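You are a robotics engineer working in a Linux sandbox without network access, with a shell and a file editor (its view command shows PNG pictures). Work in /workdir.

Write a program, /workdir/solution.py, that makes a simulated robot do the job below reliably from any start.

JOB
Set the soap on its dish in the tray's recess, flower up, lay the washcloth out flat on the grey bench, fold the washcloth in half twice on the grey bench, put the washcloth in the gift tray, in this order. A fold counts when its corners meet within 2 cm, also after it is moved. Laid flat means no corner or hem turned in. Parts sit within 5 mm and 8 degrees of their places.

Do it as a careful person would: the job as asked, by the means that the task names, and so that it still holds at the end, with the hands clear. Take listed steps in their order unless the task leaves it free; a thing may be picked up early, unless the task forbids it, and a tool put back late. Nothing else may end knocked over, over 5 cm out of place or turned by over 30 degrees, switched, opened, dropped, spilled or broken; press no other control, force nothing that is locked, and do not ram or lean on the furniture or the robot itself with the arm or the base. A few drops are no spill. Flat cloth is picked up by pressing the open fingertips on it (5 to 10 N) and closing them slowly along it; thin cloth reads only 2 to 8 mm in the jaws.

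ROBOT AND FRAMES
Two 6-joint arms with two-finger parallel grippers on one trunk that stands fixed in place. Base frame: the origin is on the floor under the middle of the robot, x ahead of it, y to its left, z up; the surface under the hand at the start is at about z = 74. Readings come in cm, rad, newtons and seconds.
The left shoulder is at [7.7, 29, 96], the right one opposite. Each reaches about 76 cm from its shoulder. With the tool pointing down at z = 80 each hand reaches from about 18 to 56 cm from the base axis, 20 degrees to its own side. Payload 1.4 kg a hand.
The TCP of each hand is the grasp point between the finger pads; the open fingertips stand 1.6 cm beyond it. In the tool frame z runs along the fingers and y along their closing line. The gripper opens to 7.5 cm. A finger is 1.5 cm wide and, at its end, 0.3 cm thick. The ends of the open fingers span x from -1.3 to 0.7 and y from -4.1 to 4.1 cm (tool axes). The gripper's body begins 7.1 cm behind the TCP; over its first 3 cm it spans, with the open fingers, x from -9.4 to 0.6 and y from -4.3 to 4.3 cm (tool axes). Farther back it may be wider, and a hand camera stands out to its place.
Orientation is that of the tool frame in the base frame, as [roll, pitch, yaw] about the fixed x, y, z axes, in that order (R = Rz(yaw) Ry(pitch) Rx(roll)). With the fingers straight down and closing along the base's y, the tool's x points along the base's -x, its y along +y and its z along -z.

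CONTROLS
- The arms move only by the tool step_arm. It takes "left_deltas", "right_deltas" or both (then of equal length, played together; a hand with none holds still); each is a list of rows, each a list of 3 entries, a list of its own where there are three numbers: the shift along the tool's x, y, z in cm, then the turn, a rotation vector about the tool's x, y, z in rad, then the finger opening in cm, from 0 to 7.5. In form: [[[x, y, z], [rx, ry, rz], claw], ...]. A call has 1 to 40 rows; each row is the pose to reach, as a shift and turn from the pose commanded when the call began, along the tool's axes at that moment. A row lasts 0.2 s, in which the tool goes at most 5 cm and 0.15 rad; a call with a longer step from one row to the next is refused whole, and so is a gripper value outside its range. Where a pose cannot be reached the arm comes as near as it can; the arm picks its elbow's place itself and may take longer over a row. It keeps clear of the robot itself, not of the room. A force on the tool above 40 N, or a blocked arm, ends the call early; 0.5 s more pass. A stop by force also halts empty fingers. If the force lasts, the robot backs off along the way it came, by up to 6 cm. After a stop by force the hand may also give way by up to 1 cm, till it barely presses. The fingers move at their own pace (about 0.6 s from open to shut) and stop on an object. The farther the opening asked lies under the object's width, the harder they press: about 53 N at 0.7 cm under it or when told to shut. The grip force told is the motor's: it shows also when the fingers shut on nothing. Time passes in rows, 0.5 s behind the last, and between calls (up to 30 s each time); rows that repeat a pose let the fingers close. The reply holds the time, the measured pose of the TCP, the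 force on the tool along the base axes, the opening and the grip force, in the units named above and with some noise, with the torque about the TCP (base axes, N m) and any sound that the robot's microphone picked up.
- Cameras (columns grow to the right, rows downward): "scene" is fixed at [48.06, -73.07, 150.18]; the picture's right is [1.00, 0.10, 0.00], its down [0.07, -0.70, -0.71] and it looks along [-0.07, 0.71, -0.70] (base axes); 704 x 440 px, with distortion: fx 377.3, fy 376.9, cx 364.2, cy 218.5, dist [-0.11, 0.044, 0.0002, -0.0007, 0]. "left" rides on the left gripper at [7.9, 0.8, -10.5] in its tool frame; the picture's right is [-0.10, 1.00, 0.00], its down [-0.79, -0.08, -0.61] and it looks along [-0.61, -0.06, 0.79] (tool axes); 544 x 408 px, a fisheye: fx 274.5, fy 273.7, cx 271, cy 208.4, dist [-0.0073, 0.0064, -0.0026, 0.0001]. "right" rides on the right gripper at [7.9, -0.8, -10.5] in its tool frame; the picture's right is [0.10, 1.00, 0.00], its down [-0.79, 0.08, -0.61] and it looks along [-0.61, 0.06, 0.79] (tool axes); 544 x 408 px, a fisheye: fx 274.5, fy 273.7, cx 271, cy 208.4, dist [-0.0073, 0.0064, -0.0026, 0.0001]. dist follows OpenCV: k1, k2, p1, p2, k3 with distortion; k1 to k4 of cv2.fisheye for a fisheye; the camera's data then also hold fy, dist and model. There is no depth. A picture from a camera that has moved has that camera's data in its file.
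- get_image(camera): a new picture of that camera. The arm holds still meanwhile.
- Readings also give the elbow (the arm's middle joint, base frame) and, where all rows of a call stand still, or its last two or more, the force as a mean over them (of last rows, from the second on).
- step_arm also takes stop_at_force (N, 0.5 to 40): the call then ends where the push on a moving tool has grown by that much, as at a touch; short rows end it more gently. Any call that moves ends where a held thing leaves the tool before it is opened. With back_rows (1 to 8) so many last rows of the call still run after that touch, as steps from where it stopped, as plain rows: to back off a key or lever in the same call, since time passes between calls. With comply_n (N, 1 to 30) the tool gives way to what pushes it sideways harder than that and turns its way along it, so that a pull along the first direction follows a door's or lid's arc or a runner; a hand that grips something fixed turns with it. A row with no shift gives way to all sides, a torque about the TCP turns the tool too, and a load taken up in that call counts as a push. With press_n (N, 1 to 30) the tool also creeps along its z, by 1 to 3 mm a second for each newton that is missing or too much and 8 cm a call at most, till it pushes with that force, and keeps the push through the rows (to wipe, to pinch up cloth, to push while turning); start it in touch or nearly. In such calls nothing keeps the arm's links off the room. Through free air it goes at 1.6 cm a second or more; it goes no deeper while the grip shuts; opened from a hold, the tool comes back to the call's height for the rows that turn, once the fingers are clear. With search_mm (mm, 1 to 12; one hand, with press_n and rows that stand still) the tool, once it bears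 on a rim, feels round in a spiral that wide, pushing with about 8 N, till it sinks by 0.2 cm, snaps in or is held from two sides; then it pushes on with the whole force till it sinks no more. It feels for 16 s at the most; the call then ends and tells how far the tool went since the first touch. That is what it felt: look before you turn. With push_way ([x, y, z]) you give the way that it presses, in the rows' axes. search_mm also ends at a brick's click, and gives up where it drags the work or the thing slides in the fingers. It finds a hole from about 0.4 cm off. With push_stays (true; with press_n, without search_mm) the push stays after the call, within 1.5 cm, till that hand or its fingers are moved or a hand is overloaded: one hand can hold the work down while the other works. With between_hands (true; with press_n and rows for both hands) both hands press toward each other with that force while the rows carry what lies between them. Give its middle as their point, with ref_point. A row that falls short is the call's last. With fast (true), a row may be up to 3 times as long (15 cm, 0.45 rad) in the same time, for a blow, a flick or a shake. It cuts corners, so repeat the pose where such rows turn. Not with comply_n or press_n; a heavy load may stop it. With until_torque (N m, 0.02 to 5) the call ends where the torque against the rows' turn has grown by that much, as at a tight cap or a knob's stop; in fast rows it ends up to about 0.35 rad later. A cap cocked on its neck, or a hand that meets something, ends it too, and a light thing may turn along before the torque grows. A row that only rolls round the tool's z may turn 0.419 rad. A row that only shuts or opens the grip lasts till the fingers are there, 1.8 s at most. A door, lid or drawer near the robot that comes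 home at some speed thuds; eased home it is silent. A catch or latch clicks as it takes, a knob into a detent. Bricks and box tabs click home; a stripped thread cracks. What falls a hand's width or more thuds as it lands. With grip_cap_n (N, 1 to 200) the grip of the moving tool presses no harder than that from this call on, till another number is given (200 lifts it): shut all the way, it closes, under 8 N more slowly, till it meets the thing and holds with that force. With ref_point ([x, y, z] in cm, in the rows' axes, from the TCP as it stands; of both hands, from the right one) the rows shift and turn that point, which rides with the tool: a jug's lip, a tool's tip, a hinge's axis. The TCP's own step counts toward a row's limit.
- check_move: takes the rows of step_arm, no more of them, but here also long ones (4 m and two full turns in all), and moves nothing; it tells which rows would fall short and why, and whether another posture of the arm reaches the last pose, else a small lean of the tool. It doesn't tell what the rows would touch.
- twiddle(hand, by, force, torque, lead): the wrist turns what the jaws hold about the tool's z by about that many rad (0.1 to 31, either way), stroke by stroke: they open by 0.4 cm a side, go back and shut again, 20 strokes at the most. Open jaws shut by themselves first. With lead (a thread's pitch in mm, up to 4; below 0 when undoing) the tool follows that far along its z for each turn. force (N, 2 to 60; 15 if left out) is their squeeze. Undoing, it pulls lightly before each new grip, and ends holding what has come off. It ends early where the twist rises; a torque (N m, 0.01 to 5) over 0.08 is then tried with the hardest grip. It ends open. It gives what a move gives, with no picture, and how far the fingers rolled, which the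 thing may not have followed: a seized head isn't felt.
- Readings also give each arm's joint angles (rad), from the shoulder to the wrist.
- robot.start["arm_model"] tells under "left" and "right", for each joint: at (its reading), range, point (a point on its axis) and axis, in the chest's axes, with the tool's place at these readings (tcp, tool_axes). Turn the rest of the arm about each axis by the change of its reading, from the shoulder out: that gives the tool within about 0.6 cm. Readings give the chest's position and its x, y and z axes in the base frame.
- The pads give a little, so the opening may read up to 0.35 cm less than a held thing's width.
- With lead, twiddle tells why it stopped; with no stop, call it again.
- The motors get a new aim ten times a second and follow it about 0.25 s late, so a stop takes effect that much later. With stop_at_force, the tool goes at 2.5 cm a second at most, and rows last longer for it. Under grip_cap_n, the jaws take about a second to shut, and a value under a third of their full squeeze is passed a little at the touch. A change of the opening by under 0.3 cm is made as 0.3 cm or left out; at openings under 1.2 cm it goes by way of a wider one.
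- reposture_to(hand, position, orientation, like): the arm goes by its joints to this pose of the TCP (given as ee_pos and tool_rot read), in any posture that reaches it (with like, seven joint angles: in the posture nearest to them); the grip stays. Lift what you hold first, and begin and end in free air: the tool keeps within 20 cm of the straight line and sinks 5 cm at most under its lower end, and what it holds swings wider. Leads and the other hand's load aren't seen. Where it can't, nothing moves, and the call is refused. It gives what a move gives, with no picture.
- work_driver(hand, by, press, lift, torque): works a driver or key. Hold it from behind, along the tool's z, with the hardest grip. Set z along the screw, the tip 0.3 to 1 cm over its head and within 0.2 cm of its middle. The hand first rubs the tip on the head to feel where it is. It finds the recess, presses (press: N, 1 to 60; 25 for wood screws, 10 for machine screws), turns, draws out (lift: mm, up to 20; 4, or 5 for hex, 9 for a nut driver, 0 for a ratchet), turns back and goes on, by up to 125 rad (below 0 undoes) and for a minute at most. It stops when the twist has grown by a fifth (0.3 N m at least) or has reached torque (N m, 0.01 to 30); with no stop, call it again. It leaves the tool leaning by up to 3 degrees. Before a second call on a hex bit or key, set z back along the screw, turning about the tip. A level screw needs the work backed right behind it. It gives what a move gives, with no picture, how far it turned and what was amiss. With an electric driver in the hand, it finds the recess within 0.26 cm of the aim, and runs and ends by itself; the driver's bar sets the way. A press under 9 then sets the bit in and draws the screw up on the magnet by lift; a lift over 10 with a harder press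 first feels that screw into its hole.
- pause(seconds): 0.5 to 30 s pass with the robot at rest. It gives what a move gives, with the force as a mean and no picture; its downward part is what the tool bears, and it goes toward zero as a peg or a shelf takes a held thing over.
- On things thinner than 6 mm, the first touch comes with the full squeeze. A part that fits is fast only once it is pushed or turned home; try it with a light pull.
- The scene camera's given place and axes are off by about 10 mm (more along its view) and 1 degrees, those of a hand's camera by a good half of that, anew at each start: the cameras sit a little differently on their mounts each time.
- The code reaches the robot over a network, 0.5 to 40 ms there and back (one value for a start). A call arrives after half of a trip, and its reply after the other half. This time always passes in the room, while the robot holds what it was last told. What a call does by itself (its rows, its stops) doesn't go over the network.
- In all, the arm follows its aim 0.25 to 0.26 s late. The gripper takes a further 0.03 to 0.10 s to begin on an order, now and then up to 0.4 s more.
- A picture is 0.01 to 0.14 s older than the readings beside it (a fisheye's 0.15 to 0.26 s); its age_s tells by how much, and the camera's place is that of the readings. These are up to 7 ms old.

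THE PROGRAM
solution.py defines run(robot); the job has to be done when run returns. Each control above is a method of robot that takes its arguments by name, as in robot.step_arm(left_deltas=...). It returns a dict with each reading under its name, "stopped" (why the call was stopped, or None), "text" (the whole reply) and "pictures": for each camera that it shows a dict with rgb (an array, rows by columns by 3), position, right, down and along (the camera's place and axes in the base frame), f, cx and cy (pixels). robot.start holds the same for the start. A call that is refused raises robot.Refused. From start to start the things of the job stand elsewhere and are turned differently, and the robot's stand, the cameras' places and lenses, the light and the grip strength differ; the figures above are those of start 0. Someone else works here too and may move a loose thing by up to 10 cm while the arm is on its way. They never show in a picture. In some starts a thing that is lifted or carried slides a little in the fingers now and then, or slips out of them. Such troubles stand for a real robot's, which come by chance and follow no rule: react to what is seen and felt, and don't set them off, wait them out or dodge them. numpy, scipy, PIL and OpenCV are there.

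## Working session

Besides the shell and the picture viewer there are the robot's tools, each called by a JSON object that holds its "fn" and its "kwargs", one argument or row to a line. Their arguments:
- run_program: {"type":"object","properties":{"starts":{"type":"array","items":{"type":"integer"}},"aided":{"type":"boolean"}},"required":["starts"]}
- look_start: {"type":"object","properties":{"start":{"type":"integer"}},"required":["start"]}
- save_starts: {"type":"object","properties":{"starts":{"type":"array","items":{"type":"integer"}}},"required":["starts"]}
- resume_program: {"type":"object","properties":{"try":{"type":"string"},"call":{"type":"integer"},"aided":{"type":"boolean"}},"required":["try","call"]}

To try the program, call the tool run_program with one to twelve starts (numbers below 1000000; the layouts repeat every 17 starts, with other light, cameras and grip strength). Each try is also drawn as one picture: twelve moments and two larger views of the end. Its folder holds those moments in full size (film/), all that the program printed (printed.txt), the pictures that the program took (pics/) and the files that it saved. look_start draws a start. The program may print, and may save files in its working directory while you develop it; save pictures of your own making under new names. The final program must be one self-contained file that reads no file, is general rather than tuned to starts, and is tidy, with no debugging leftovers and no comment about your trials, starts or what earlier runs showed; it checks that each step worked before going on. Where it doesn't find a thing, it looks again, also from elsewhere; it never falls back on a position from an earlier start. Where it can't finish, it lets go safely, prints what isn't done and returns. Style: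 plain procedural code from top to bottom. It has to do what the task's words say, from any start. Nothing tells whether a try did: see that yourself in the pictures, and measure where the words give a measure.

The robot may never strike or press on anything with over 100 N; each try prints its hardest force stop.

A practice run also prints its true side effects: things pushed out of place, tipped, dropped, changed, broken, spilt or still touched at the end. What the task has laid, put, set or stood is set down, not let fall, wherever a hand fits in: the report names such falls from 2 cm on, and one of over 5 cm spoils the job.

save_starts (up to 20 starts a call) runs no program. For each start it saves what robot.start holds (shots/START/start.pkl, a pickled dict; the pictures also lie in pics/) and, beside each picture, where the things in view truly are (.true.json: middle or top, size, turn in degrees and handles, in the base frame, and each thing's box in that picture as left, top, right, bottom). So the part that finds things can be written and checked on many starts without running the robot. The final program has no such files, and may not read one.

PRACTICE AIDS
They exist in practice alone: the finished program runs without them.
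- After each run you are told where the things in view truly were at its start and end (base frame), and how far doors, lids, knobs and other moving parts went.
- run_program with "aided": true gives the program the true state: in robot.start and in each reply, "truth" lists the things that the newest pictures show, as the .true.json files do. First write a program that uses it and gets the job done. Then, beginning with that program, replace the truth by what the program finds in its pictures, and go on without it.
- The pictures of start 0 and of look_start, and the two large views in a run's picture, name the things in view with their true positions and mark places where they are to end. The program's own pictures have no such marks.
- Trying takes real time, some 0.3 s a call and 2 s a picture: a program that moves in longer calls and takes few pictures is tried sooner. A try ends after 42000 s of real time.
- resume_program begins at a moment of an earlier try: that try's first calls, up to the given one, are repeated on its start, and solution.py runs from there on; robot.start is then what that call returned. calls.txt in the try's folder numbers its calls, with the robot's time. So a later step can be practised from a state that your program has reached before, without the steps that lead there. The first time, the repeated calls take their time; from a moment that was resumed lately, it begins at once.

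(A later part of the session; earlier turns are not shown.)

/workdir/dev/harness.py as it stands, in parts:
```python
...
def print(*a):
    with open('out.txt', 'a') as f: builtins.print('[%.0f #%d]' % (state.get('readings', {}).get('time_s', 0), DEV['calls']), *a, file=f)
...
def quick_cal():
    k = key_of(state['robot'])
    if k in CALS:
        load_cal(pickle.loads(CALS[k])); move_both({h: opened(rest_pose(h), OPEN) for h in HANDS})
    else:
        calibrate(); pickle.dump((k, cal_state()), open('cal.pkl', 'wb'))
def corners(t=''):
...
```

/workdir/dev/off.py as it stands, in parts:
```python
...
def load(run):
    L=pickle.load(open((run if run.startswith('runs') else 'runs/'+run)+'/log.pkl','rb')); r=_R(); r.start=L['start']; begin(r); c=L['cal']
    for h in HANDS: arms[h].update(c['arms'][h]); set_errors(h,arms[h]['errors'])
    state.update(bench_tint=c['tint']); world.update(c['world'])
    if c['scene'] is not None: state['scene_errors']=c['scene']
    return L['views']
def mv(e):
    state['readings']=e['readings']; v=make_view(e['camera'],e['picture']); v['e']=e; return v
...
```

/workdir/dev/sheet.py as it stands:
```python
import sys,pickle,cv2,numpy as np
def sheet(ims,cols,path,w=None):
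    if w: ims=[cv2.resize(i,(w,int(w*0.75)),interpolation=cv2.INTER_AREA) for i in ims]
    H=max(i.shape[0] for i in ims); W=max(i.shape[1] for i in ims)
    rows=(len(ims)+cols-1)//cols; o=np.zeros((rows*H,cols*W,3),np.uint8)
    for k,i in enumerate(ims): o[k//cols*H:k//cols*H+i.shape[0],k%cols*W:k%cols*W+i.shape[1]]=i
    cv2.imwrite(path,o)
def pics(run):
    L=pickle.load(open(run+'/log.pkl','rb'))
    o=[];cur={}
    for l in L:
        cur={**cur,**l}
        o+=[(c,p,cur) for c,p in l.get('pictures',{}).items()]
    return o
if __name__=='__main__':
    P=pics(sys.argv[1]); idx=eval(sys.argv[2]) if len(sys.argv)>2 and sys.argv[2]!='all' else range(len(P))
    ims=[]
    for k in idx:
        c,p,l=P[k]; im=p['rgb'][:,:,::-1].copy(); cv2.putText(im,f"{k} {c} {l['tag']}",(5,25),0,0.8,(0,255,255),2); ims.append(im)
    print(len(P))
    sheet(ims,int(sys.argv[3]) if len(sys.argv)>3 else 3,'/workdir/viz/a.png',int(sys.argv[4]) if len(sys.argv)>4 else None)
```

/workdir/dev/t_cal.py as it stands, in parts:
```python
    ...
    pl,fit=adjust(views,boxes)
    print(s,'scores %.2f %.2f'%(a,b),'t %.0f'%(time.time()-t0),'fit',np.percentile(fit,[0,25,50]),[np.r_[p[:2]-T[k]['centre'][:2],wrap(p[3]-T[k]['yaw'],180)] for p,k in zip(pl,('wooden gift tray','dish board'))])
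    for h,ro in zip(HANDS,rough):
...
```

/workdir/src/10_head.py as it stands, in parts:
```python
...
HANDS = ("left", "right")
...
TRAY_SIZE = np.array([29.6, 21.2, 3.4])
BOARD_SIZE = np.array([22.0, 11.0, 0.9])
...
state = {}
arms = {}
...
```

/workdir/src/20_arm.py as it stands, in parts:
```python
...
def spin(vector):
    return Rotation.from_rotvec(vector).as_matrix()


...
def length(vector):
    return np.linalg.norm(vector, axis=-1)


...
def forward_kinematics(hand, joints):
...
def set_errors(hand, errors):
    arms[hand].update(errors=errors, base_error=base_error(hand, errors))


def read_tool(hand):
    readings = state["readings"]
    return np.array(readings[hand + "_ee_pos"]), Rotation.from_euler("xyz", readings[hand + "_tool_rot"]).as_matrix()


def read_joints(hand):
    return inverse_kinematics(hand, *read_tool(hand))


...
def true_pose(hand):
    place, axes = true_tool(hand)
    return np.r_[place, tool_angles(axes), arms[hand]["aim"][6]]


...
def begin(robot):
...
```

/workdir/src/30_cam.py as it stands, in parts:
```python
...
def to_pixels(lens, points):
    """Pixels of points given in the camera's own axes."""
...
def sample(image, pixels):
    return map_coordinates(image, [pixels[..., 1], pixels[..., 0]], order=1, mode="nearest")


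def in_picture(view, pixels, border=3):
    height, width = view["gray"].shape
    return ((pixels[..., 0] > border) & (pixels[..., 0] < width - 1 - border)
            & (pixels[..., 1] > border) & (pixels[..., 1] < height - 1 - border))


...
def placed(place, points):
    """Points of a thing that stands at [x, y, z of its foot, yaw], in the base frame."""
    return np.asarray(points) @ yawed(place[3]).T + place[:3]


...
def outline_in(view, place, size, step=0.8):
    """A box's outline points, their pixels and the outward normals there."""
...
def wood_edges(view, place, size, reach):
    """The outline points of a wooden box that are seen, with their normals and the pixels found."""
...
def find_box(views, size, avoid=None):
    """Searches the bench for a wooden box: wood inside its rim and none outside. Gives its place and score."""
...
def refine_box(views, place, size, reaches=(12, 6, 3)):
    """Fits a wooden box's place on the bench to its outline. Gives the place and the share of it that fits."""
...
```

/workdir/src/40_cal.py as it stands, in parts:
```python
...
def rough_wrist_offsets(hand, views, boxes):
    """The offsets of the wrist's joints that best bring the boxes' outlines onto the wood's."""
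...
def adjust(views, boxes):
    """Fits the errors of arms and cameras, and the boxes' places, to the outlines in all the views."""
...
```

View /workdir/viz/a.png

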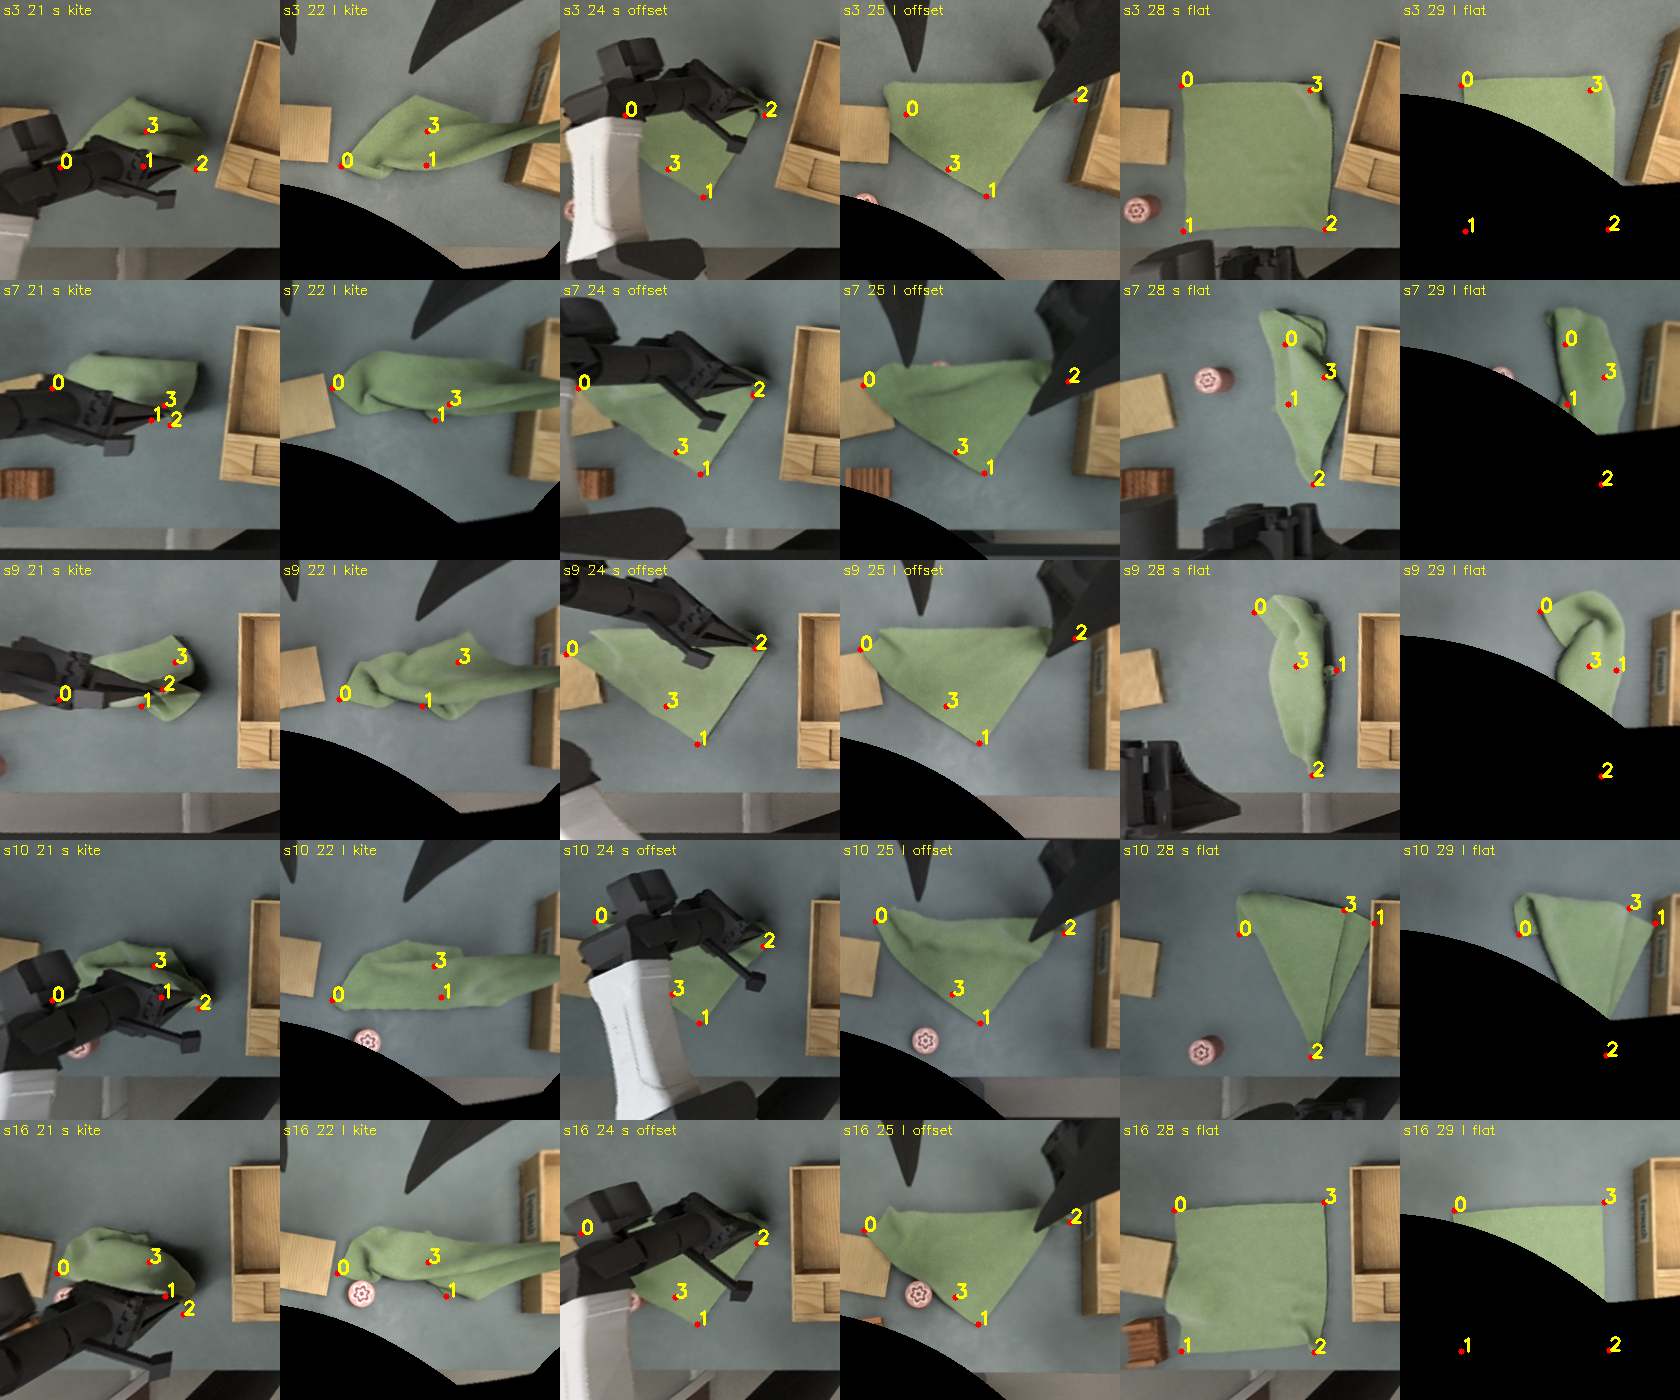

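```bash
cd /workdir && head -9 runs/006_start0/out.txt | cut -c1-200; cat > dev/lg.py <<'E'
import sys; sys.path.insert(0,'/workdir/dev')
from off import *
np.set_printoptions(precision=1)
run=sys.argv[1]; load(run); L=pickle.load(open('runs/'+run+'/log.pkl','rb'))['log']; a,b=map(int,sys.argv[2:4])
for n,t,r in L:
    if a<=n<=b:
        state['readings']=r; o=f"#{n} {r['time_s']:.1f}"
        for h in (sys.argv[4:] or HANDS): o+=f" {h[0]}{true_pose(h)[:6]} F{np.array(r[h+'_contact_force']).round(0)} g{r[h+'_finger_gap']} f{r[h+'_finger_force']:.0f}"
        print(o,(r['stopped'] or '')[:50])
E
python3 dev/lg.py 006_start0 14 32 right | cut -c1-170;  python3 dev/lg.py 006_start7 67 73 left;python3 dev/lg.py 006_start9 68 74 left; python3 dev/lg.py 006_start10 68 73 left; python3 dev/lg.py 006_start16 68 73 left
```

```text
[0 #0] /workdir/runs/006_start0
[5 #6] STOPPED  stopped in row 13 (left hand): the force on the tool passed its limit at 40 N (the readings are from after the stop); the commanded pose is now the measured one {}
[19 #15] STOPPED  stopped in row 7 (left hand): the force on the tool passed its limit at 40 N (the readings are from after the stop); the commanded pose is now the measured one {}
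[21 #16] STOPPED  stopped in row 7 (left hand): the force on the tool passed its limit at 40 N (the readings are from after the stop); the commanded pose is now the measured one {}
[24 #17] STOPPED  stopped in row 3 (left hand): the force on the tool passed its limit at 40 N (the readings are from after the stop); the commanded pose is now the measured one {}
[84 #54] STOPPED  stopped in row 8 (left hand): the force on the tool passed its limit at 40 N (the readings are from after the stop); the commanded pose is now the measured one {}
[97 #62] STOPPED  stopped in row 14 (right hand): the arm was blocked; the commanded pose is now the measured one {}
[144 #90] STOPPED  stopped in row 8 (left hand): the force on the tool passed its limit at 40 N (the readings are from after the stop); the commanded pose is now the measured one {}
[146 #91] STOPPED  stopped in row 6 (left hand): the force on the tool passed its limit at 40 N (the readings are from after the stop); the commanded pose is now the measured one {}
#15 21.2 r[ 24.8 -27.   94.2   0.3  -1.9   0.4] F[ 2. -0.  0.] g7.5 f0 stopped in row 7 (left hand): the force on the too
#16 23.6 r[ 24.8 -27.   94.2   0.2  -1.9   0.4] F[-0.  0.  0.] g7.5 f0 stopped in row 7 (left hand): the force on the too
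#17 24.7 r[ 24.8 -27.   94.2   0.2  -1.9   0.4] F[0. 0. 1.] g7.5 f0 stopped in row 3 (left hand): the force on the too
#18 27.5 r[ 24.8 -27.   94.2   0.2  -1.9   0.4] F[ 1. -0.  0.] g7.5 f0 
#19 30.5 r[ 52.4 -29.7  93.2  -0.3  11.9   0. ] F[ 8. -0.  3.] g7.5 f0 
#21 34.0 r[ 59.1 -32.2  88.1  75.5  10.4  -9.4] F[3. 0. 0.] g7.5 f0 
#23 37.4 r[ 49.4 -30.   85.   30.3  19.6 -11.9] F[-0. -0. -1.] g7.5 f0 
#25 40.2 r[ 58.4 -30.4  84.6   0.3  14.7  -0.2] F[5. 0. 0.] g7.5 f0 
#27 43.1 r[ 51.9 -30.4  83.8 -30.2  21.9  12.6] F[-6.  1.  0.] g7.5 f0 
#29 46.3 r[ 58.8 -28.2  87.7 -75.3  10.1   8. ] F[9. 0. 0.] g7.5 f0 
#31 50.1 r[54.1 -7.5 86.4  9.7 16.4  2.4] F[5. 2. 1.] g7.5 f0 
#68 112.7 l[31.   8.5 78.6 18.5  0.3  0.5] F[ 0. -0.  3.] g3.52 f0 
#69 113.7 l[31.   8.5 75.5 18.5  0.1  0.5] F[0. 0. 2.] g3.52 f0 
#70 114.4 l[30.9  8.5 75.4 18.5  0.1  0.6] F[0. 0. 1.] g3.52 f0 
#71 118.8 l[30.7  8.2 74.4 18.6 -0.8 -0. ] F[ 1. -0.  3.] g0.48 f0 stopped in row 14 (left hand): the held thing left
#72 119.7 l[30.6  8.2 76.2 18.6 -0.7 -0.3] F[ 1.  1. -3.] g0.0 f46 
#73 123.5 l[ 48.1  21.2 104.2 -20.4  19.3   3. ] F[ 1. -0. -0.] g0.0 f46 
#68 115.8 l[35.2 -3.1 78.6 11.1  0.8  0. ] F[0. 0. 1.] g3.5 f0 
#69 116.7 l[35.2 -3.1 75.4 11.1  0.7  0.1] F[-0.  0.  2.] g3.5 f0 
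#70 117.4 l[34.9 -2.8 75.  11.2  0.4  0.4] F[ 4. -4. -0.] g3.5 f0 
#71 118.1 l[34.9 -2.9 75.2 11.1  0.5  0.4] F[ 1. -0. -2.] g3.5 f0 
#72 127.1 l[34.9 -3.2 74.2 11.2  0.2 -0.4] F[-1.  1.  9.] g0.1 f4 
#73 128.1 l[34.8 -3.  75.4 11.   0.4  0.1] F[-0.  0. -2.] g0.03 f0 stopped in row 2 (left hand): the held thing left 
#74 131.5 l[ 48.    9.1 103.9 -19.4  23.5  -2.9] F[ 6. -3.  2.] g0.03 f0 
#68 119.8 l[35.6  3.9 78.3 11.   0.5  0.6] F[-0. -1.  2.] g3.46 f0 
#69 120.7 l[35.6  3.9 75.4 11.   0.3  0.6] F[-1.  0.  2.] g3.46 f0 
#70 129.8 l[35.5  3.7 74.4 11.2 -0.2  0.4] F[-1.  1. 10.] g0.44 f12 
#71 130.8 l[35.4  3.8 75.6 11.1  0.1  0.6] F[ 2. -1. -3.] g0.42 f11 
#72 133.6 l[42.5 10.6 91.7 -5.5  0.9  0.3] F[-1.  1.  1.] g0.0 f44 stopped in row 8 (left hand): the held thing left 
#73 135.9 l[ 59.8  16.6 103.8 -21.7  40.    5. ] F[ 6. -2.  3.] g0.0 f45 
#68 115.2 l[34.1  4.9 75.6 13.1  0.4  0.5] F[-2.  2.  2.] g3.5 f0 
#69 116.0 l[34.1  4.8 75.3 13.   0.4  0.5] F[ 0. -0.  1.] g3.5 f0 
#70 130.3 l[34.   4.6 74.3 13.3 -0.3  0. ] F[-2.  1.  9.] g0.38 f22 
#71 131.3 l[34.1  4.6 75.7 13.2  0.1  0.1] F[ 3. -3. -2.] g0.38 f20 
#72 134.9 l[ 47.8  16.8 104.2 -19.9  22.4   1.4] F[ 7. -3.  3.] g0.26 f15 
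#73 136.4 l[ 59.6  17.5 104.3 -22.   41.4   6.1] F[-8.  2. -3.] g0.26 f14 
```

View /workdir/runs/006_start0/film.png

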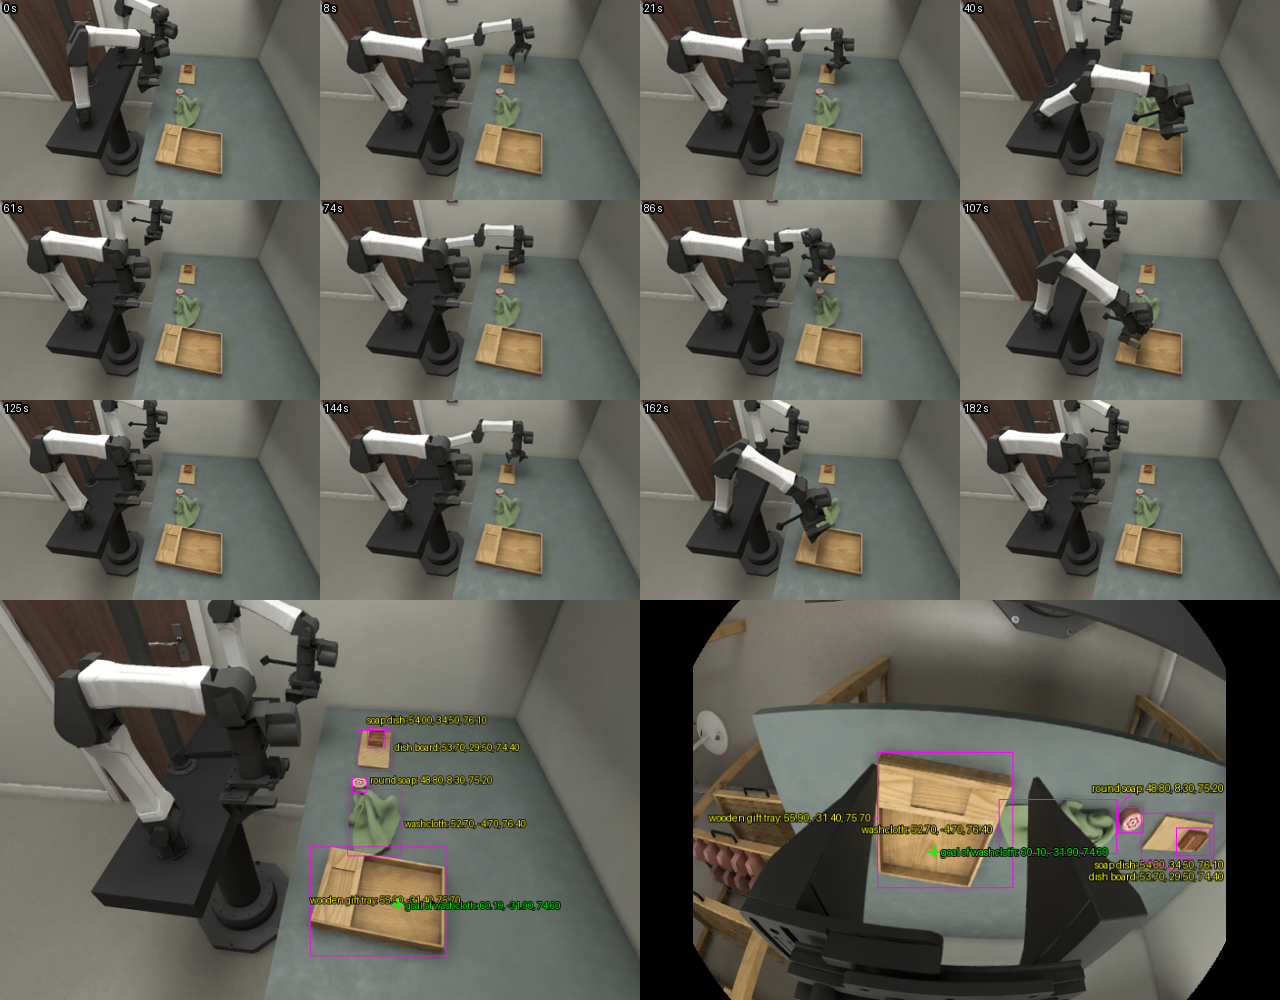

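```bash
cd /workdir && python3 dev/lg.py 006_start0 3 18 left | cut -c1-130; python3 dev/lg.py 006_start0 60 62 right| cut -c1-130; python3 dev/lg.py 006_start10 43 47 right; python3 dev/lg.py 006_start10 53 64 left;  python3 dev/lg.py 006_start3 68 72 left; sed -n '70,71p' runs/006_start10/calls.txt | cut -c1-600
```

```text
#4 4.6 l[55.4 30.9 92.7  3.4  8.4  3. ] F[-12.  -1.  -7.] g7.5 f0 
#6 8.1 l[62.6 29.4 84.5 70.  15.5 -6.6] F[-5. -1. -5.] g7.5 f0 stopped in row 13 (left hand): the force on the to
#7 10.2 l[48.9 30.7 88.5 32.9 15.9 -6.5] F[7. 0. 1.] g7.5 f0 
#9 13.1 l[59.  30.8 82.1  3.6  9.4  2.8] F[-10.   0.  -2.] g7.5 f0 
#11 15.9 l[ 49.9  30.5  85.7 -25.7  13.   11.7] F[ 6. -0. -1.] g7.5 f0 
#13 19.3 l[ 63.6  30.8  86.1 -74.    8.5  11.2] F[-15.   0.  -8.] g7.5 f0 
#15 21.2 l[ 59.9  21.4  82.9 -47.9  12.6   1.6] F[-37.   4. -12.] g7.5 f0 stopped in row 7 (left hand): the force on the too
#16 23.6 l[ 53.8   3.7  86.3 -47.8  12.5   1.5] F[ 8. -5.  0.] g7.5 f0 stopped in row 7 (left hand): the force on the too
#17 24.7 l[ 54.5   2.8  89.2 -40.4  15.8   3. ] F[-16.   9.  -6.] g7.5 f0 stopped in row 3 (left hand): the force on the too
#18 27.5 l[ 27.4  27.7 103.9   1.7  -4.6   4.2] F[ 2. -1.  1.] g7.5 f0 
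#60 97.1 r[ 58.5 -32.6  88.5  75.    9.   -8.6] F[-4.  0.  1.] g7.5 f0 
#62 101.0 r[ 48.9 -30.5  85.6  29.9  17.  -11.9] F[-2. -1. -1.] g7.5 f0 stopped in row 14 (right hand): the arm was blocke
#43 65.6 r[ 40.5 -13.   78.6  56.7   0.3  -0.3] F[-0. -0.  2.] g3.5 f0 
#44 66.5 r[ 40.3 -13.2  75.5  56.7   0.   -0.3] F[-5. -2.  2.] g3.5 f0 
#45 75.9 r[ 40.3 -13.4  74.4  56.7  -0.5  -0. ] F[-3. -1. 10.] g0.44 f18 
#46 76.8 r[ 40.4 -13.2  75.7  56.8  -0.4  -0.2] F[ 3.  2. -3.] g0.42 f16 
#47 81.2 r[ 41.9  16.  115.9  47.7  62.6   4. ] F[6. 7. 4.] g0.38 f15 
#53 91.4 l[42.8 16.5 75.4 61.7 -0.1 -0.1] F[-4.  1.  2.] g3.5 f0 
#54 92.2 l[42.8 16.3 75.3 61.8 -0.1  0. ] F[-4.  2.  1.] g3.5 f0 
#55 101.9 l[42.8 16.  74.5 61.9 -1.1 -0.2] F[2. 1. 9.] g0.46 f18 
#56 102.9 l[42.8 16.1 75.8 61.9 -0.7 -0.1] F[ 0.  0. -2.] g0.42 f16 
#57 106.5 l[41.9 18.6 99.9  0.5  7.9 -1.8] F[ 8. -2.  3.] g0.38 f14 
#58 108.1 l[ 30.1  19.4 101.1   0.2   2.8  -0.3] F[ 6. -3.  2.] g0.38 f14 
#60 111.0 l[46.5 19.6 82.2  0.2  0.2  0.5] F[-8.  1. -1.] g0.38 f14 
#61 112.5 l[51.8 19.7 77.3  0.2  0.6  0.4] F[ 5. -0.  0.] g0.38 f14 
#62 113.2 l[51.5 19.7 75.9  0.2  0.3  0.5] F[-0.  0.  3.] g0.36 f13 
#63 114.3 l[51.5 19.8 75.8  0.3  0.2  0.5] F[-8.  1.  0.] g2.96 f0 
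#64 115.7 l[51.5 19.7 82.7  0.2  0.5  0.4] F[-7.  1. -1.] g2.96 f0 
#68 114.1 l[35.3 -2.  75.4  8.7  0.1  0.3] F[ 1. -0.  2.] g3.46 f0 
#69 114.8 l[35.1 -2.4 75.3  8.7  0.   0.4] F[-4.  4.  1.] g3.46 f0 
#70 123.8 l[35.1 -2.7 74.4  8.7 -0.1 -0. ] F[ 3. -2. 10.] g0.49 f9 
#71 124.7 l[35.1 -2.6 75.5  8.7  0.   0.4] F[ 3. -2. -2.] g0.45 f8 
#72 128.2 l[ 48.   11.1 104.5 -19.   23.6  -2. ] F[-7.  1. -4.] g0.45 f6 
70 129.8 s step_arm
71 130.8 s step_arm
```

```bash
cd /workdir && python3 - <<'E'
import pickle
for r in ('004_start5','004_start9','004_start13'):
    L=pickle.load(open(f'runs/{r}/log.pkl','rb'))
    print(r,[(l['time_s'],l['right_finger_gap'],l['right_finger_force']) for l in L if 'right_finger_gap' in l][2:9])
print([l['text'] for l in L if 'right_finger_gap' in l][4])
E
for s in 3 7 9 16; do python3 dev/lg.py 006_start$s 44 47 right | sed 's/r\[.*\] F/F/' | tr '\n' ' '; echo; done; python3 dev/lg.py 006_start7 53 58 left
```

```text
004_start5 [(5.6, 3.02, 0.0), (6.6, 3.02, 0.1), (11.2, 0.3, 57.9), (12.5, 0.3, 57.8), (17.6, 0.29, 58.1), (21.3, 0.29, 58.1), (22.6, 0.29, 58.3)]
004_start9 [(5.7, 3.99, 0.1), (7.9, 3.99, 0.1), (12.3, 0.4, 56.0), (13.7, 0.4, 56.3), (18.7, 0.4, 56.0), (22.4, 0.4, 56.0), (23.8, 0.4, 56.2)]
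004_start13 [(5.6, 4.99, 0.0), (6.6, 5.01, 0.1), (11.5, 0.0, 41.6), (12.8, 0.0, 42.3), (17.8, 0.0, 41.5), (21.7, 0.0, 41.6), (23.0, 0.0, 41.5)]
time_s: 11.5
left_ee_pos: [28.06, 18.65, 99.88]
left_tool_rot: [-3.141, 0.175, 2.354]
left_contact_force: [0.2, -0.4, -1.9]
left_mean force: [-0.5, 0.19, -0.33]
left_moment: [0.01, 0.02, -0.04]
left_finger_gap: 7.5
left_finger_force: 0.0
left_joint angles: [0.492, -0.084, 0.0, 1.815, 1.243, 1.52, -0.29]
left_elbow: [5.8, 30.1, 122.3]
right_ee_pos: [39.33, -24.15, 76.17]
right_tool_rot: [-3.14, 0.0, 2.759]
right_contact_force: [-0.8, -0.2, 2.1]
right_mean force: [-0.9, -0.48, 4.98]
right_moment: [0.01, 0.02, -0.02]
right_finger_gap: 0.0
right_finger_force: 41.6
right_joint angles: [0.113, 0.675, 0.0, 1.845, 0.623, 1.573, 0.496]
right_elbow: [24.41, -27.9, 116.61]
right joints allow a turn about the tool's z of: [1.571, -2.618]
chest position: [-0.01, 0.0, 95.98]
chest axes: [[1.0, 0.0, 0.0], [0.0, 1.0, 0.0], [0.0, 0.0, 1.0]]
#44 66.3 F[-2. -2.  3.] g3.5 f0  #45 71.4 F[-2. -0. 10.] g0.42 f53  #46 72.3 F[ 2.  1. -2.] g0.38 f54  #47 76.4 F[ 1. -0. -1.] g0.38 f53  
#44 66.1 F[-1. -2.  2.] g3.52 f0  #45 71.0 F[-1. -1.  9.] g0.4 f60  #46 72.0 F[ 1. -0. -3.] g0.4 f60  #47 76.7 F[-4. -6. -5.] g0.4 f61  
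#44 66.9 F[-2. -0.  2.] g3.46 f0  #45 76.8 F[ 0.  0. 10.] g0.53 f14  #46 77.8 F[ 3.  2. -4.] g0.53 f13  #47 81.9 F[-3. -5. -6.] g0.49 f13  
#44 66.2 F[-1. -1.  2.] g3.53 f0  #45 76.4 F[3. 2. 9.] g0.38 f56  #46 77.3 F[-0. -0. -2.] g0.38 f56  #47 81.6 F[-2. -4. -1.] g0.36 f56  
#53 86.6 l[49.7 20.9 75.5 52.1  0.   0. ] F[-1. -1.  3.] g3.45 f0 
#54 87.3 l[49.7 20.8 75.3 52.  -0.1  0.3] F[-6.  1.  1.] g3.45 f0 
#55 96.3 l[49.7 20.4 74.5 52.  -0.8 -0.3] F[-0.  1.  9.] g0.51 f13 
#56 97.2 l[49.7 20.5 75.6 52.  -0.5 -0.2] F[ 1. -0. -2.] g0.46 f11 
#57 100.4 l[ 42.2  23.6 100.1   0.6   6.1  -0.7] F[ 5. -1.  1.] g0.46 f11 
#58 102.0 l[ 30.   24.7 101.2   0.3   0.8   0.3] F[ 4. -0.  2.] g0.46 f10 
```

```bash
cd /workdir && cat > dev/t_cal3.py <<'E'
import sys; sys.path.insert(0,'/workdir/dev')
from off import *
for run in sys.argv[1:]:
    L=pickle.load(open('runs/'+run+'/log.pkl','rb')); E=load(run); r=state['robot']; begin(r)
    E=[e for e in E if 'calibrate' in e['who']]; n=[i for i,e in enumerate(E) if 'survey' in e['who'] and i>5]; E=E[:n[0]] if n else E
    sc=mv(E[1]); tray,a=find_box([sc],TRAY_SIZE); board,b=find_box([sc],BOARD_SIZE,tray)
    boxes=[(refine_box([sc],p,z)[0],z) for p,z in((tray,TRAY_SIZE),(board,BOARD_SIZE))]; views=[sc]
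    for h in HANDS:
        V=[mv(e) for e in E if e['camera']==h]; set_errors(h,rough_wrist_offsets(h,V,boxes)); views+=V; print(h,np.degrees(arms[h]['errors'][:6]))
    pl,fit=adjust(views,boxes); print(run,fit,[np.degrees(arms[h]['errors'][:6]) for h in HANDS])
    ims=[]
    for v,f in zip(views,fit):
        im=v['e']['picture']['rgb'][:,:,::-1].copy(); im[v['wood']]//=2
        for p,(_,z) in zip(pl,boxes):
            for q in outline_in(v,p,z)[1]: cv2.circle(im,tuple(q.astype(int).tolist()),1,(0,0,255),-1)
            for q in wood_edges(v,p,z,3)[2]: cv2.circle(im,tuple(q.astype(int).tolist()),1,(0,255,0),-1)
        cv2.putText(im,'%.2f'%f,(5,30),0,1,(0,255,255),2); ims.append(im)
    sheet([ims[i] for i in np.argsort(fit)[:6]],3,'viz/a.png',420)
E
rm -f viz/a.png; python3 dev/t_cal3.py 006_start0
```

```text
left [0.   0.   0.   3.44 2.29 0.57]
right [ 0.    0.    0.   -3.44  0.57 -0.57]
006_start0 [0.96 0.3  0.   0.   0.76 0.   0.23 0.79 0.71 0.   0.   0.35 0.97 0.99 0.82] [array([ 0.06,  1.01,  0.3 ,  1.94,  0.39, -1.03]), array([-0.28,  0.1 ,  0.4 , -1.5 ,  1.68, -0.68])]
```

View /workdir/viz/a.png

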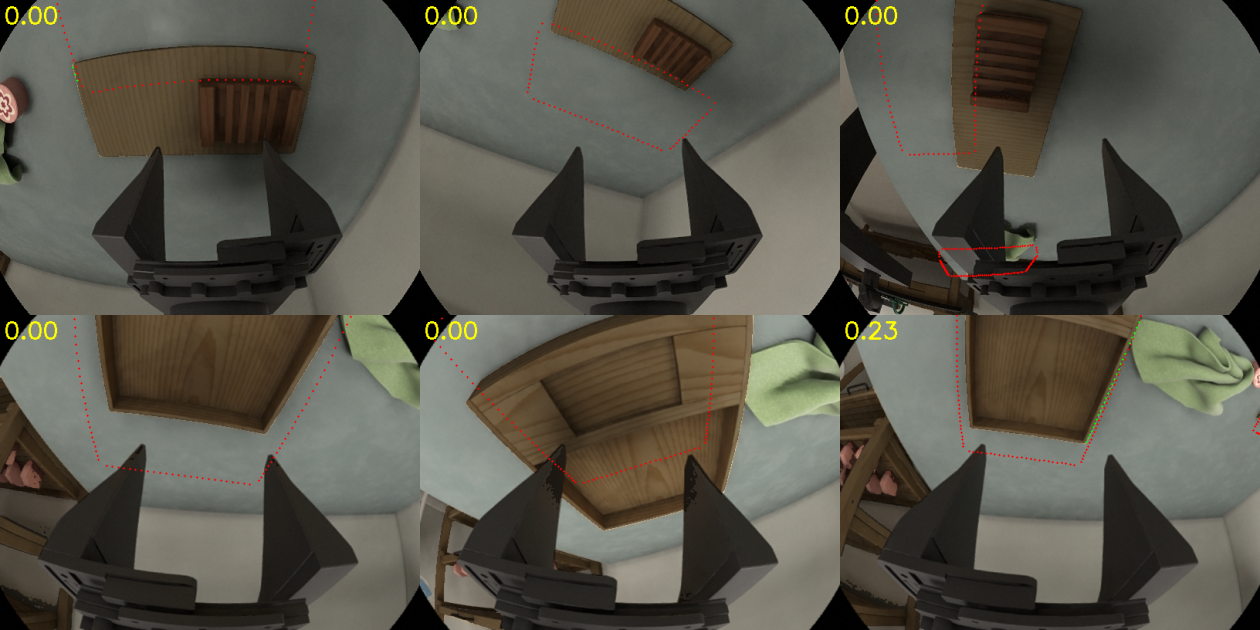

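```bash
cd /workdir && python3 - <<'E'
import sys; sys.path.insert(0,'/workdir/dev')
from off import *
for run in ('006_start0','006_start3'):
  E=load(run)
  for e in E[:17]:
    h=e['camera']
    if h=='scene': continue
    state['readings']=e['readings']; p,A=read_tool(h); pc=e['picture']
    print(run[-2:],h[0],e['call'],(np.array(pc['position'])-p)@A,A.T@pc['along'],pc.get('age_s'),read_joints(h),length(forward_kinematics(h,read_joints(h))[0]-p).round(2))
E
```

```text
t0 l 5 [  7.86   0.88 -10.42] [-0.61 -0.06  0.79] 0.196 [ 0.03  0.87  0.67  1.34 -0.    0.  ] 0.0
t0 l 8 [  7.9    0.84 -10.44] [-0.61 -0.06  0.79] 0.191 [ 0.09  0.42  1.7   0.64 -0.03  0.44] 0.0
t0 l 10 [  7.88   0.9  -10.37] [-0.61 -0.06  0.79] 0.188 [ 0.02  1.19  0.42  1.24 -0.    0.01] 0.0
t0 l 12 [  7.99   0.85 -10.44] [-0.61 -0.06  0.79] 0.189 [-0.04  0.51  1.67  0.58  0.04 -0.43] 0.0
t0 l 14 [  8.     0.86 -10.49] [-0.61 -0.06  0.79] 0.186 [-0.02  1.09  0.49  1.2  -0.14 -1.28] 0.0
t0 r 20 [  7.86  -0.74 -10.45] [-0.61  0.06  0.79] 0.208 [-0.01  0.93  0.55  1.49 -0.   -0.01] 0.0
t0 r 22 [  7.86  -0.79 -10.56] [-0.61  0.06  0.79] 0.192 [-0.01  1.1   0.47  1.41  0.13  1.29] 0.0
t0 r 24 [  7.9   -0.75 -10.5 ] [-0.61  0.06  0.79] 0.2 [ 0.04  0.47  1.63  0.66 -0.03  0.44] 0.0
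t0 r 26 [  7.88  -0.76 -10.56] [-0.61  0.06  0.79] 0.207 [-0.02  1.21  0.41  1.32 -0.    0.01] 0.0
t0 r 28 [  7.95  -0.7  -10.48] [-0.61  0.06  0.79] 0.194 [-0.08  0.55  1.58  0.59  0.04 -0.43] 0.0
t0 r 30 [  7.94  -0.76 -10.49] [-0.61  0.06  0.79] 0.191 [-0.02  1.14  0.41  1.45 -0.14 -1.28] 0.0
t0 r 32 [  7.96  -0.74 -10.45] [-0.61  0.06  0.79] 0.199 [ 0.42  1.15  0.45  1.31 -0.04 -0.26] 0.0
t0 r 34 [  7.86  -0.74 -10.47] [-0.61  0.06  0.79] 0.196 [0.66 1.01 0.51 1.17 0.06 0.19] 0.0
t0 r 36 [  7.87  -0.72 -10.48] [-0.61  0.06  0.79] 0.206 [ 0.54  0.71  0.59  1.46 -0.05 -0.27] 0.0
t3 l 5 [  7.93   0.88 -10.46] [-0.61 -0.06  0.79] 0.207 [-0.09  0.52  1.29  1.25 -0.    0.  ] 0.0
t3 l 7 [  7.86   0.79 -10.44] [-0.61 -0.06  0.79] 0.233 [-0.1   0.9   0.88  1.48  0.15  1.28] 0.0
t3 l 9 [  7.87   0.84 -10.47] [-0.61 -0.06  0.79] 0.205 [-0.02  0.15  2.06  0.56 -0.04  0.42] 0.0
t3 l 11 [  7.93   0.89 -10.39] [-0.61 -0.06  0.79] 0.232 [-0.09  1.05  0.75  1.44 -0.    0.  ] 0.0
t3 l 13 [  7.94   0.87 -10.43] [-0.61 -0.06  0.79] 0.216 [-0.18  0.25  2.03  0.48  0.04 -0.42] 0.0
t3 l 15 [  8.     0.84 -10.47] [-0.61 -0.06  0.79] 0.221 [-0.09  0.9   0.87  1.48 -0.15 -1.28] 0.0
t3 l 17 [  7.93   0.9  -10.46] [-0.61 -0.06  0.79] 0.227 [-0.56  0.9   0.92  1.16  0.06  0.38] 0.0
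t3 l 19 [  7.99   0.84 -10.45] [-0.61 -0.06  0.79] 0.225 [-0.81  1.    0.51  1.31 -0.02 -0.05] 0.0
t3 l 21 [  7.95   0.86 -10.49] [-0.61 -0.06  0.79] 0.216 [-0.71  0.58  0.79  1.48  0.07  0.44] 0.0
t3 r 24 [  7.89  -0.75 -10.49] [-0.61  0.06  0.79] 0.212 [-0.09  0.58  1.17  1.31 -0.01 -0.01] 0.0
t3 r 26 [  7.88  -0.75 -10.48] [-0.61  0.06  0.79] 0.205 [-0.09  0.94  0.8   1.49  0.14  1.28] 0.0
t3 r 28 [  7.92  -0.74 -10.48] [-0.61  0.06  0.79] 0.187 [-0.01  0.2   1.99  0.57 -0.04  0.42] 0.0
t3 r 30 [  7.92  -0.76 -10.49] [-0.61  0.06  0.79] 0.181 [-0.09  1.12  0.61  1.48 -0.01  0.  ] 0.0
t3 r 32 [  7.95  -0.73 -10.45] [-0.61  0.06  0.79] 0.208 [-0.17  0.29  1.97  0.49  0.04 -0.42] 0.0
t3 r 34 [  7.97  -0.74 -10.5 ] [-0.61  0.06  0.79] 0.189 [-0.09  0.94  0.8   1.48 -0.15 -1.28] 0.0
```

```bash
cd /workdir && python3 - <<'E'
import sys; sys.path.insert(0,'/workdir/dev')
from off import *
E=load('006_start0'); print(arms['left']['errors'],arms['right']['errors'])
begin(state['robot']); T=E[0]['truth']
boxes=[(np.r_[T[k]['centre'][:2],74,T[k]['yaw']],z) for k,z in(('wooden gift tray',TRAY_SIZE),('dish board',BOARD_SIZE))]
ims=[]
for e in E[2:14]:
    v=mv(e); im=e['picture']['rgb'][:,:,::-1].copy()
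    for p,z in boxes:
        for q in outline_in(v,p,z)[1]: cv2.circle(im,tuple(q.astype(int).tolist()),2,(0,0,255),-1)
    cv2.putText(im,'%d'%e['call'],(5,30),0,1,(0,255,255),2); ims.append(im)
sheet(ims,4,'viz/a.png',300)
E
head -24 runs/006_start0/calls.txt | tr '\n' ';'
```

```text
[ 0.01  0.05 -0.   -0.06  0.06  0.03  0.02 -0.   -0.    0.01 -1.02 -0.56  1.18 -0.    0.01  0.09  0.35 -0.25 -0.   -0.01 -0.  ] [-0.02 -0.    0.03  0.01  0.02  0.03 -0.02  0.    0.03  0.02  0.48  0.72 -1.62 -0.01  0.02 -1.02 -0.43  1.   -0.    0.03  0.  ]
1 1.7 s step_arm;2 1.7 s get_image;3 2.4 s get_image;4 4.6 s step_arm;5 4.6 s get_image;6 8.1 s step_arm;7 10.2 s step_arm;8 10.3 s get_image;9 13.1 s step_arm;10 13.1 s get_image;11 15.9 s step_arm;12 15.9 s get_image;13 19.3 s step_arm;14 19.4 s get_image;15 21.2 s step_arm;16 23.6 s step_arm;17 24.7 s step_arm;18 27.5 s step_arm;19 30.5 s step_arm;20 30.6 s get_image;21 34.0 s step_arm;22 34.0 s get_image;23 37.4 s step_arm;24 37.4 s get_image;
```

View /workdir/viz/a.png

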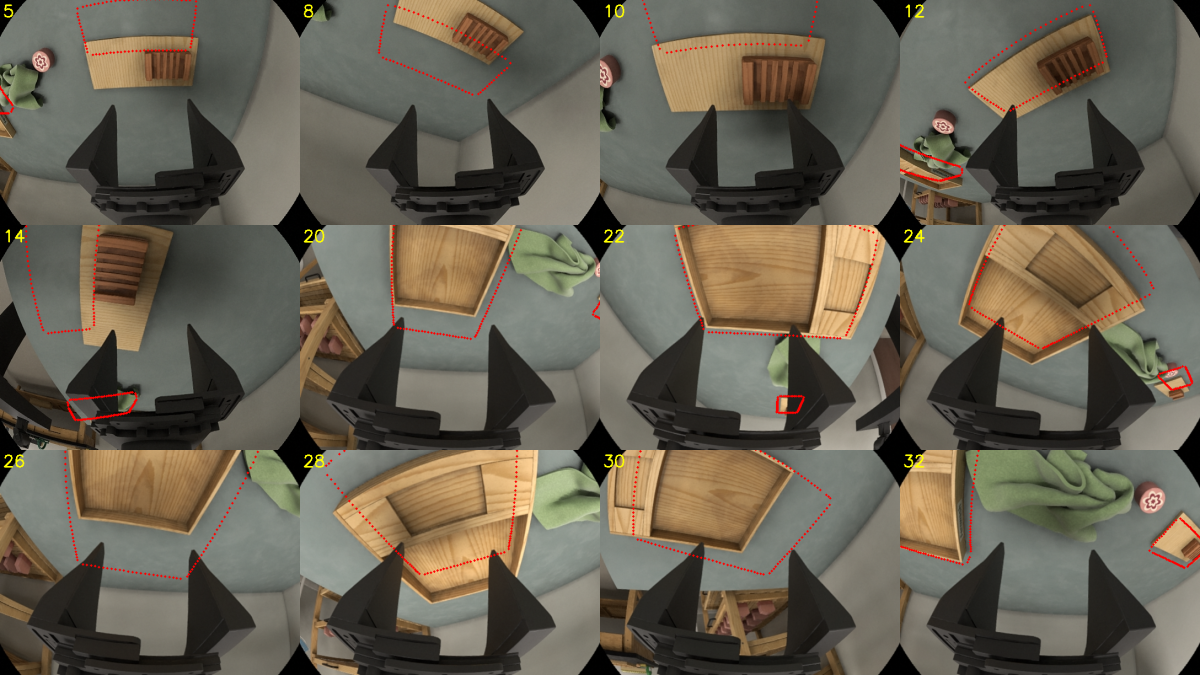

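```bash
cd /workdir && python3 - <<'E'
import sys; sys.path.insert(0,'/workdir/dev')
from off import *
for run in ('006_start0','006_start10'):
  E=load(run); begin(state['robot']); T=E[0]['truth']
  boxes=[(np.r_[T[k]['centre'][:2],74,T[k]['yaw']],z) for k,z in(('wooden gift tray',TRAY_SIZE),('dish board',BOARD_SIZE))]
  for e in E[:36 if run[-2:]=='t0' else 9]:
    if e['camera']=='scene': continue
    v=mv(e); w=cv2.GaussianBlur(v['wood'].astype(np.float32),(0,0),2); O=[(placed(p,P),n) for p,z in boxes for P,_,n in [outline_in(v,p,z,1.0)]]
    def sc(x):
        fr=v['frame']@spin(np.radians([x[0],x[1],0])); t=0
        for P,n in O:
            q=to_pixels(v,(P-v['eye'])@fr); t+=(sample(w,q-4*n)-sample(w,q+4*n))@in_picture(v,q)
        return t
    b=max(((a,c) for a in range(-26,27,2) for c in range(-24,25,2)),key=sc)
    print(run[-2:],e['camera'][0],e['call'],b,'%.0f'%sc(b),read_joints(e['camera']))
E
```

```text
t0 l 5 (14, -2) 70 [ 0.03  0.87  0.67  1.34 -0.    0.  ]
t0 l 8 (-14, -4) 22 [ 0.09  0.42  1.7   0.64 -0.03  0.44]
t0 l 10 (26, -2) 35 [ 0.02  1.19  0.42  1.24 -0.    0.01]
t0 l 12 (4, -2) 83 [-0.04  0.51  1.67  0.58  0.04 -0.43]
t0 l 14 (10, 14) 23 [-0.02  1.09  0.49  1.2  -0.14 -1.28]
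t0 r 20 (-8, 0) 54 [-0.01  0.93  0.55  1.49 -0.   -0.01]
t0 r 22 (0, -2) 45 [-0.01  1.1   0.47  1.41  0.13  1.29]
t0 r 24 (6, 4) 57 [ 0.04  0.47  1.63  0.66 -0.03  0.44]
t0 r 26 (-18, -2) 31 [-0.02  1.21  0.41  1.32 -0.    0.01]
t0 r 28 (12, -4) 24 [-0.08  0.55  1.58  0.59  0.04 -0.43]
t0 r 30 (-6, 10) 22 [-0.02  1.14  0.41  1.45 -0.14 -1.28]
t0 r 32 (-4, 0) 35 [ 0.42  1.15  0.45  1.31 -0.04 -0.26]
t0 r 34 (-2, 0) 43 [0.66 1.01 0.51 1.17 0.06 0.19]
t0 r 36 (-2, 0) 53 [ 0.54  0.71  0.59  1.46 -0.05 -0.27]
t0 l 41 (8, 0) 54 [0.01 0.69 0.96 1.32 0.   0.02]
t0 l 43 (4, 8) 27 [0.01 1.03 0.56 1.25 0.15 1.3 ]
t0 l 45 (-6, -4) 41 [ 0.09  0.28  1.87  0.52 -0.04  0.44]
t0 l 47 (22, -2) 45 [ 0.01  1.15  0.46  1.27 -0.    0.02]
t0 l 49 (0, 2) 90 [-0.06  0.37  1.83  0.47  0.04 -0.41]
t0 l 51 (0, -16) 23 [-0.03  1.04  0.54  1.25 -0.14 -1.27]
t0 l 53 (6, 2) 70 [-0.45  1.01  0.65  1.22  0.04  0.29]
t0 l 56 (0, 2) 65 [-0.58  0.66  0.63  1.38  0.05  0.32]
t0 r 59 (-8, 0) 62 [-0.02  0.91  0.58  1.51 -0.02  0.  ]
t0 r 61 (0, -2) 46 [-0.01  1.12  0.42  1.47  0.11  1.29]
t0 r 64 (-16, -2) 26 [-0.01  1.2   0.43  1.35 -0.03  0.01]
t0 r 66 (14, -2) 24 [-0.07  0.55  1.55  0.65  0.01 -0.43]
t0 r 68 (-8, 12) 19 [-0.01  1.18  0.34  1.54 -0.16 -1.28]
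t0 r 70 (0, 0) 35 [ 0.43  1.18  0.37  1.37 -0.06 -0.25]
t0 r 72 (0, 0) 43 [0.67 1.05 0.41 1.25 0.04 0.2 ]
t0 r 74 (4, -2) 55 [ 0.54  0.71  0.55  1.47 -0.06 -0.26]
10 l 5 (2, -2) 46 [0.1  0.47 1.35 1.25 0.   0.  ]
10 l 7 (-4, 0) 32 [0.1  0.87 0.94 1.48 0.15 1.28]
10 l 9 (2, 0) 32 [ 0.19  0.1   2.11  0.55 -0.04  0.42]
10 l 11 (2, -2) 30 [ 0.1   0.96  0.93  1.35 -0.    0.01]
10 l 13 (2, -4) 61 [ 0.01  0.2   2.09  0.46  0.05 -0.41]
10 l 15 (-2, -2) 39 [ 0.05  0.86  0.96  1.48 -0.15 -1.28]
10 l 17 (2, -2) 66 [-0.49  0.61  1.42  0.95  0.04  0.31]
```

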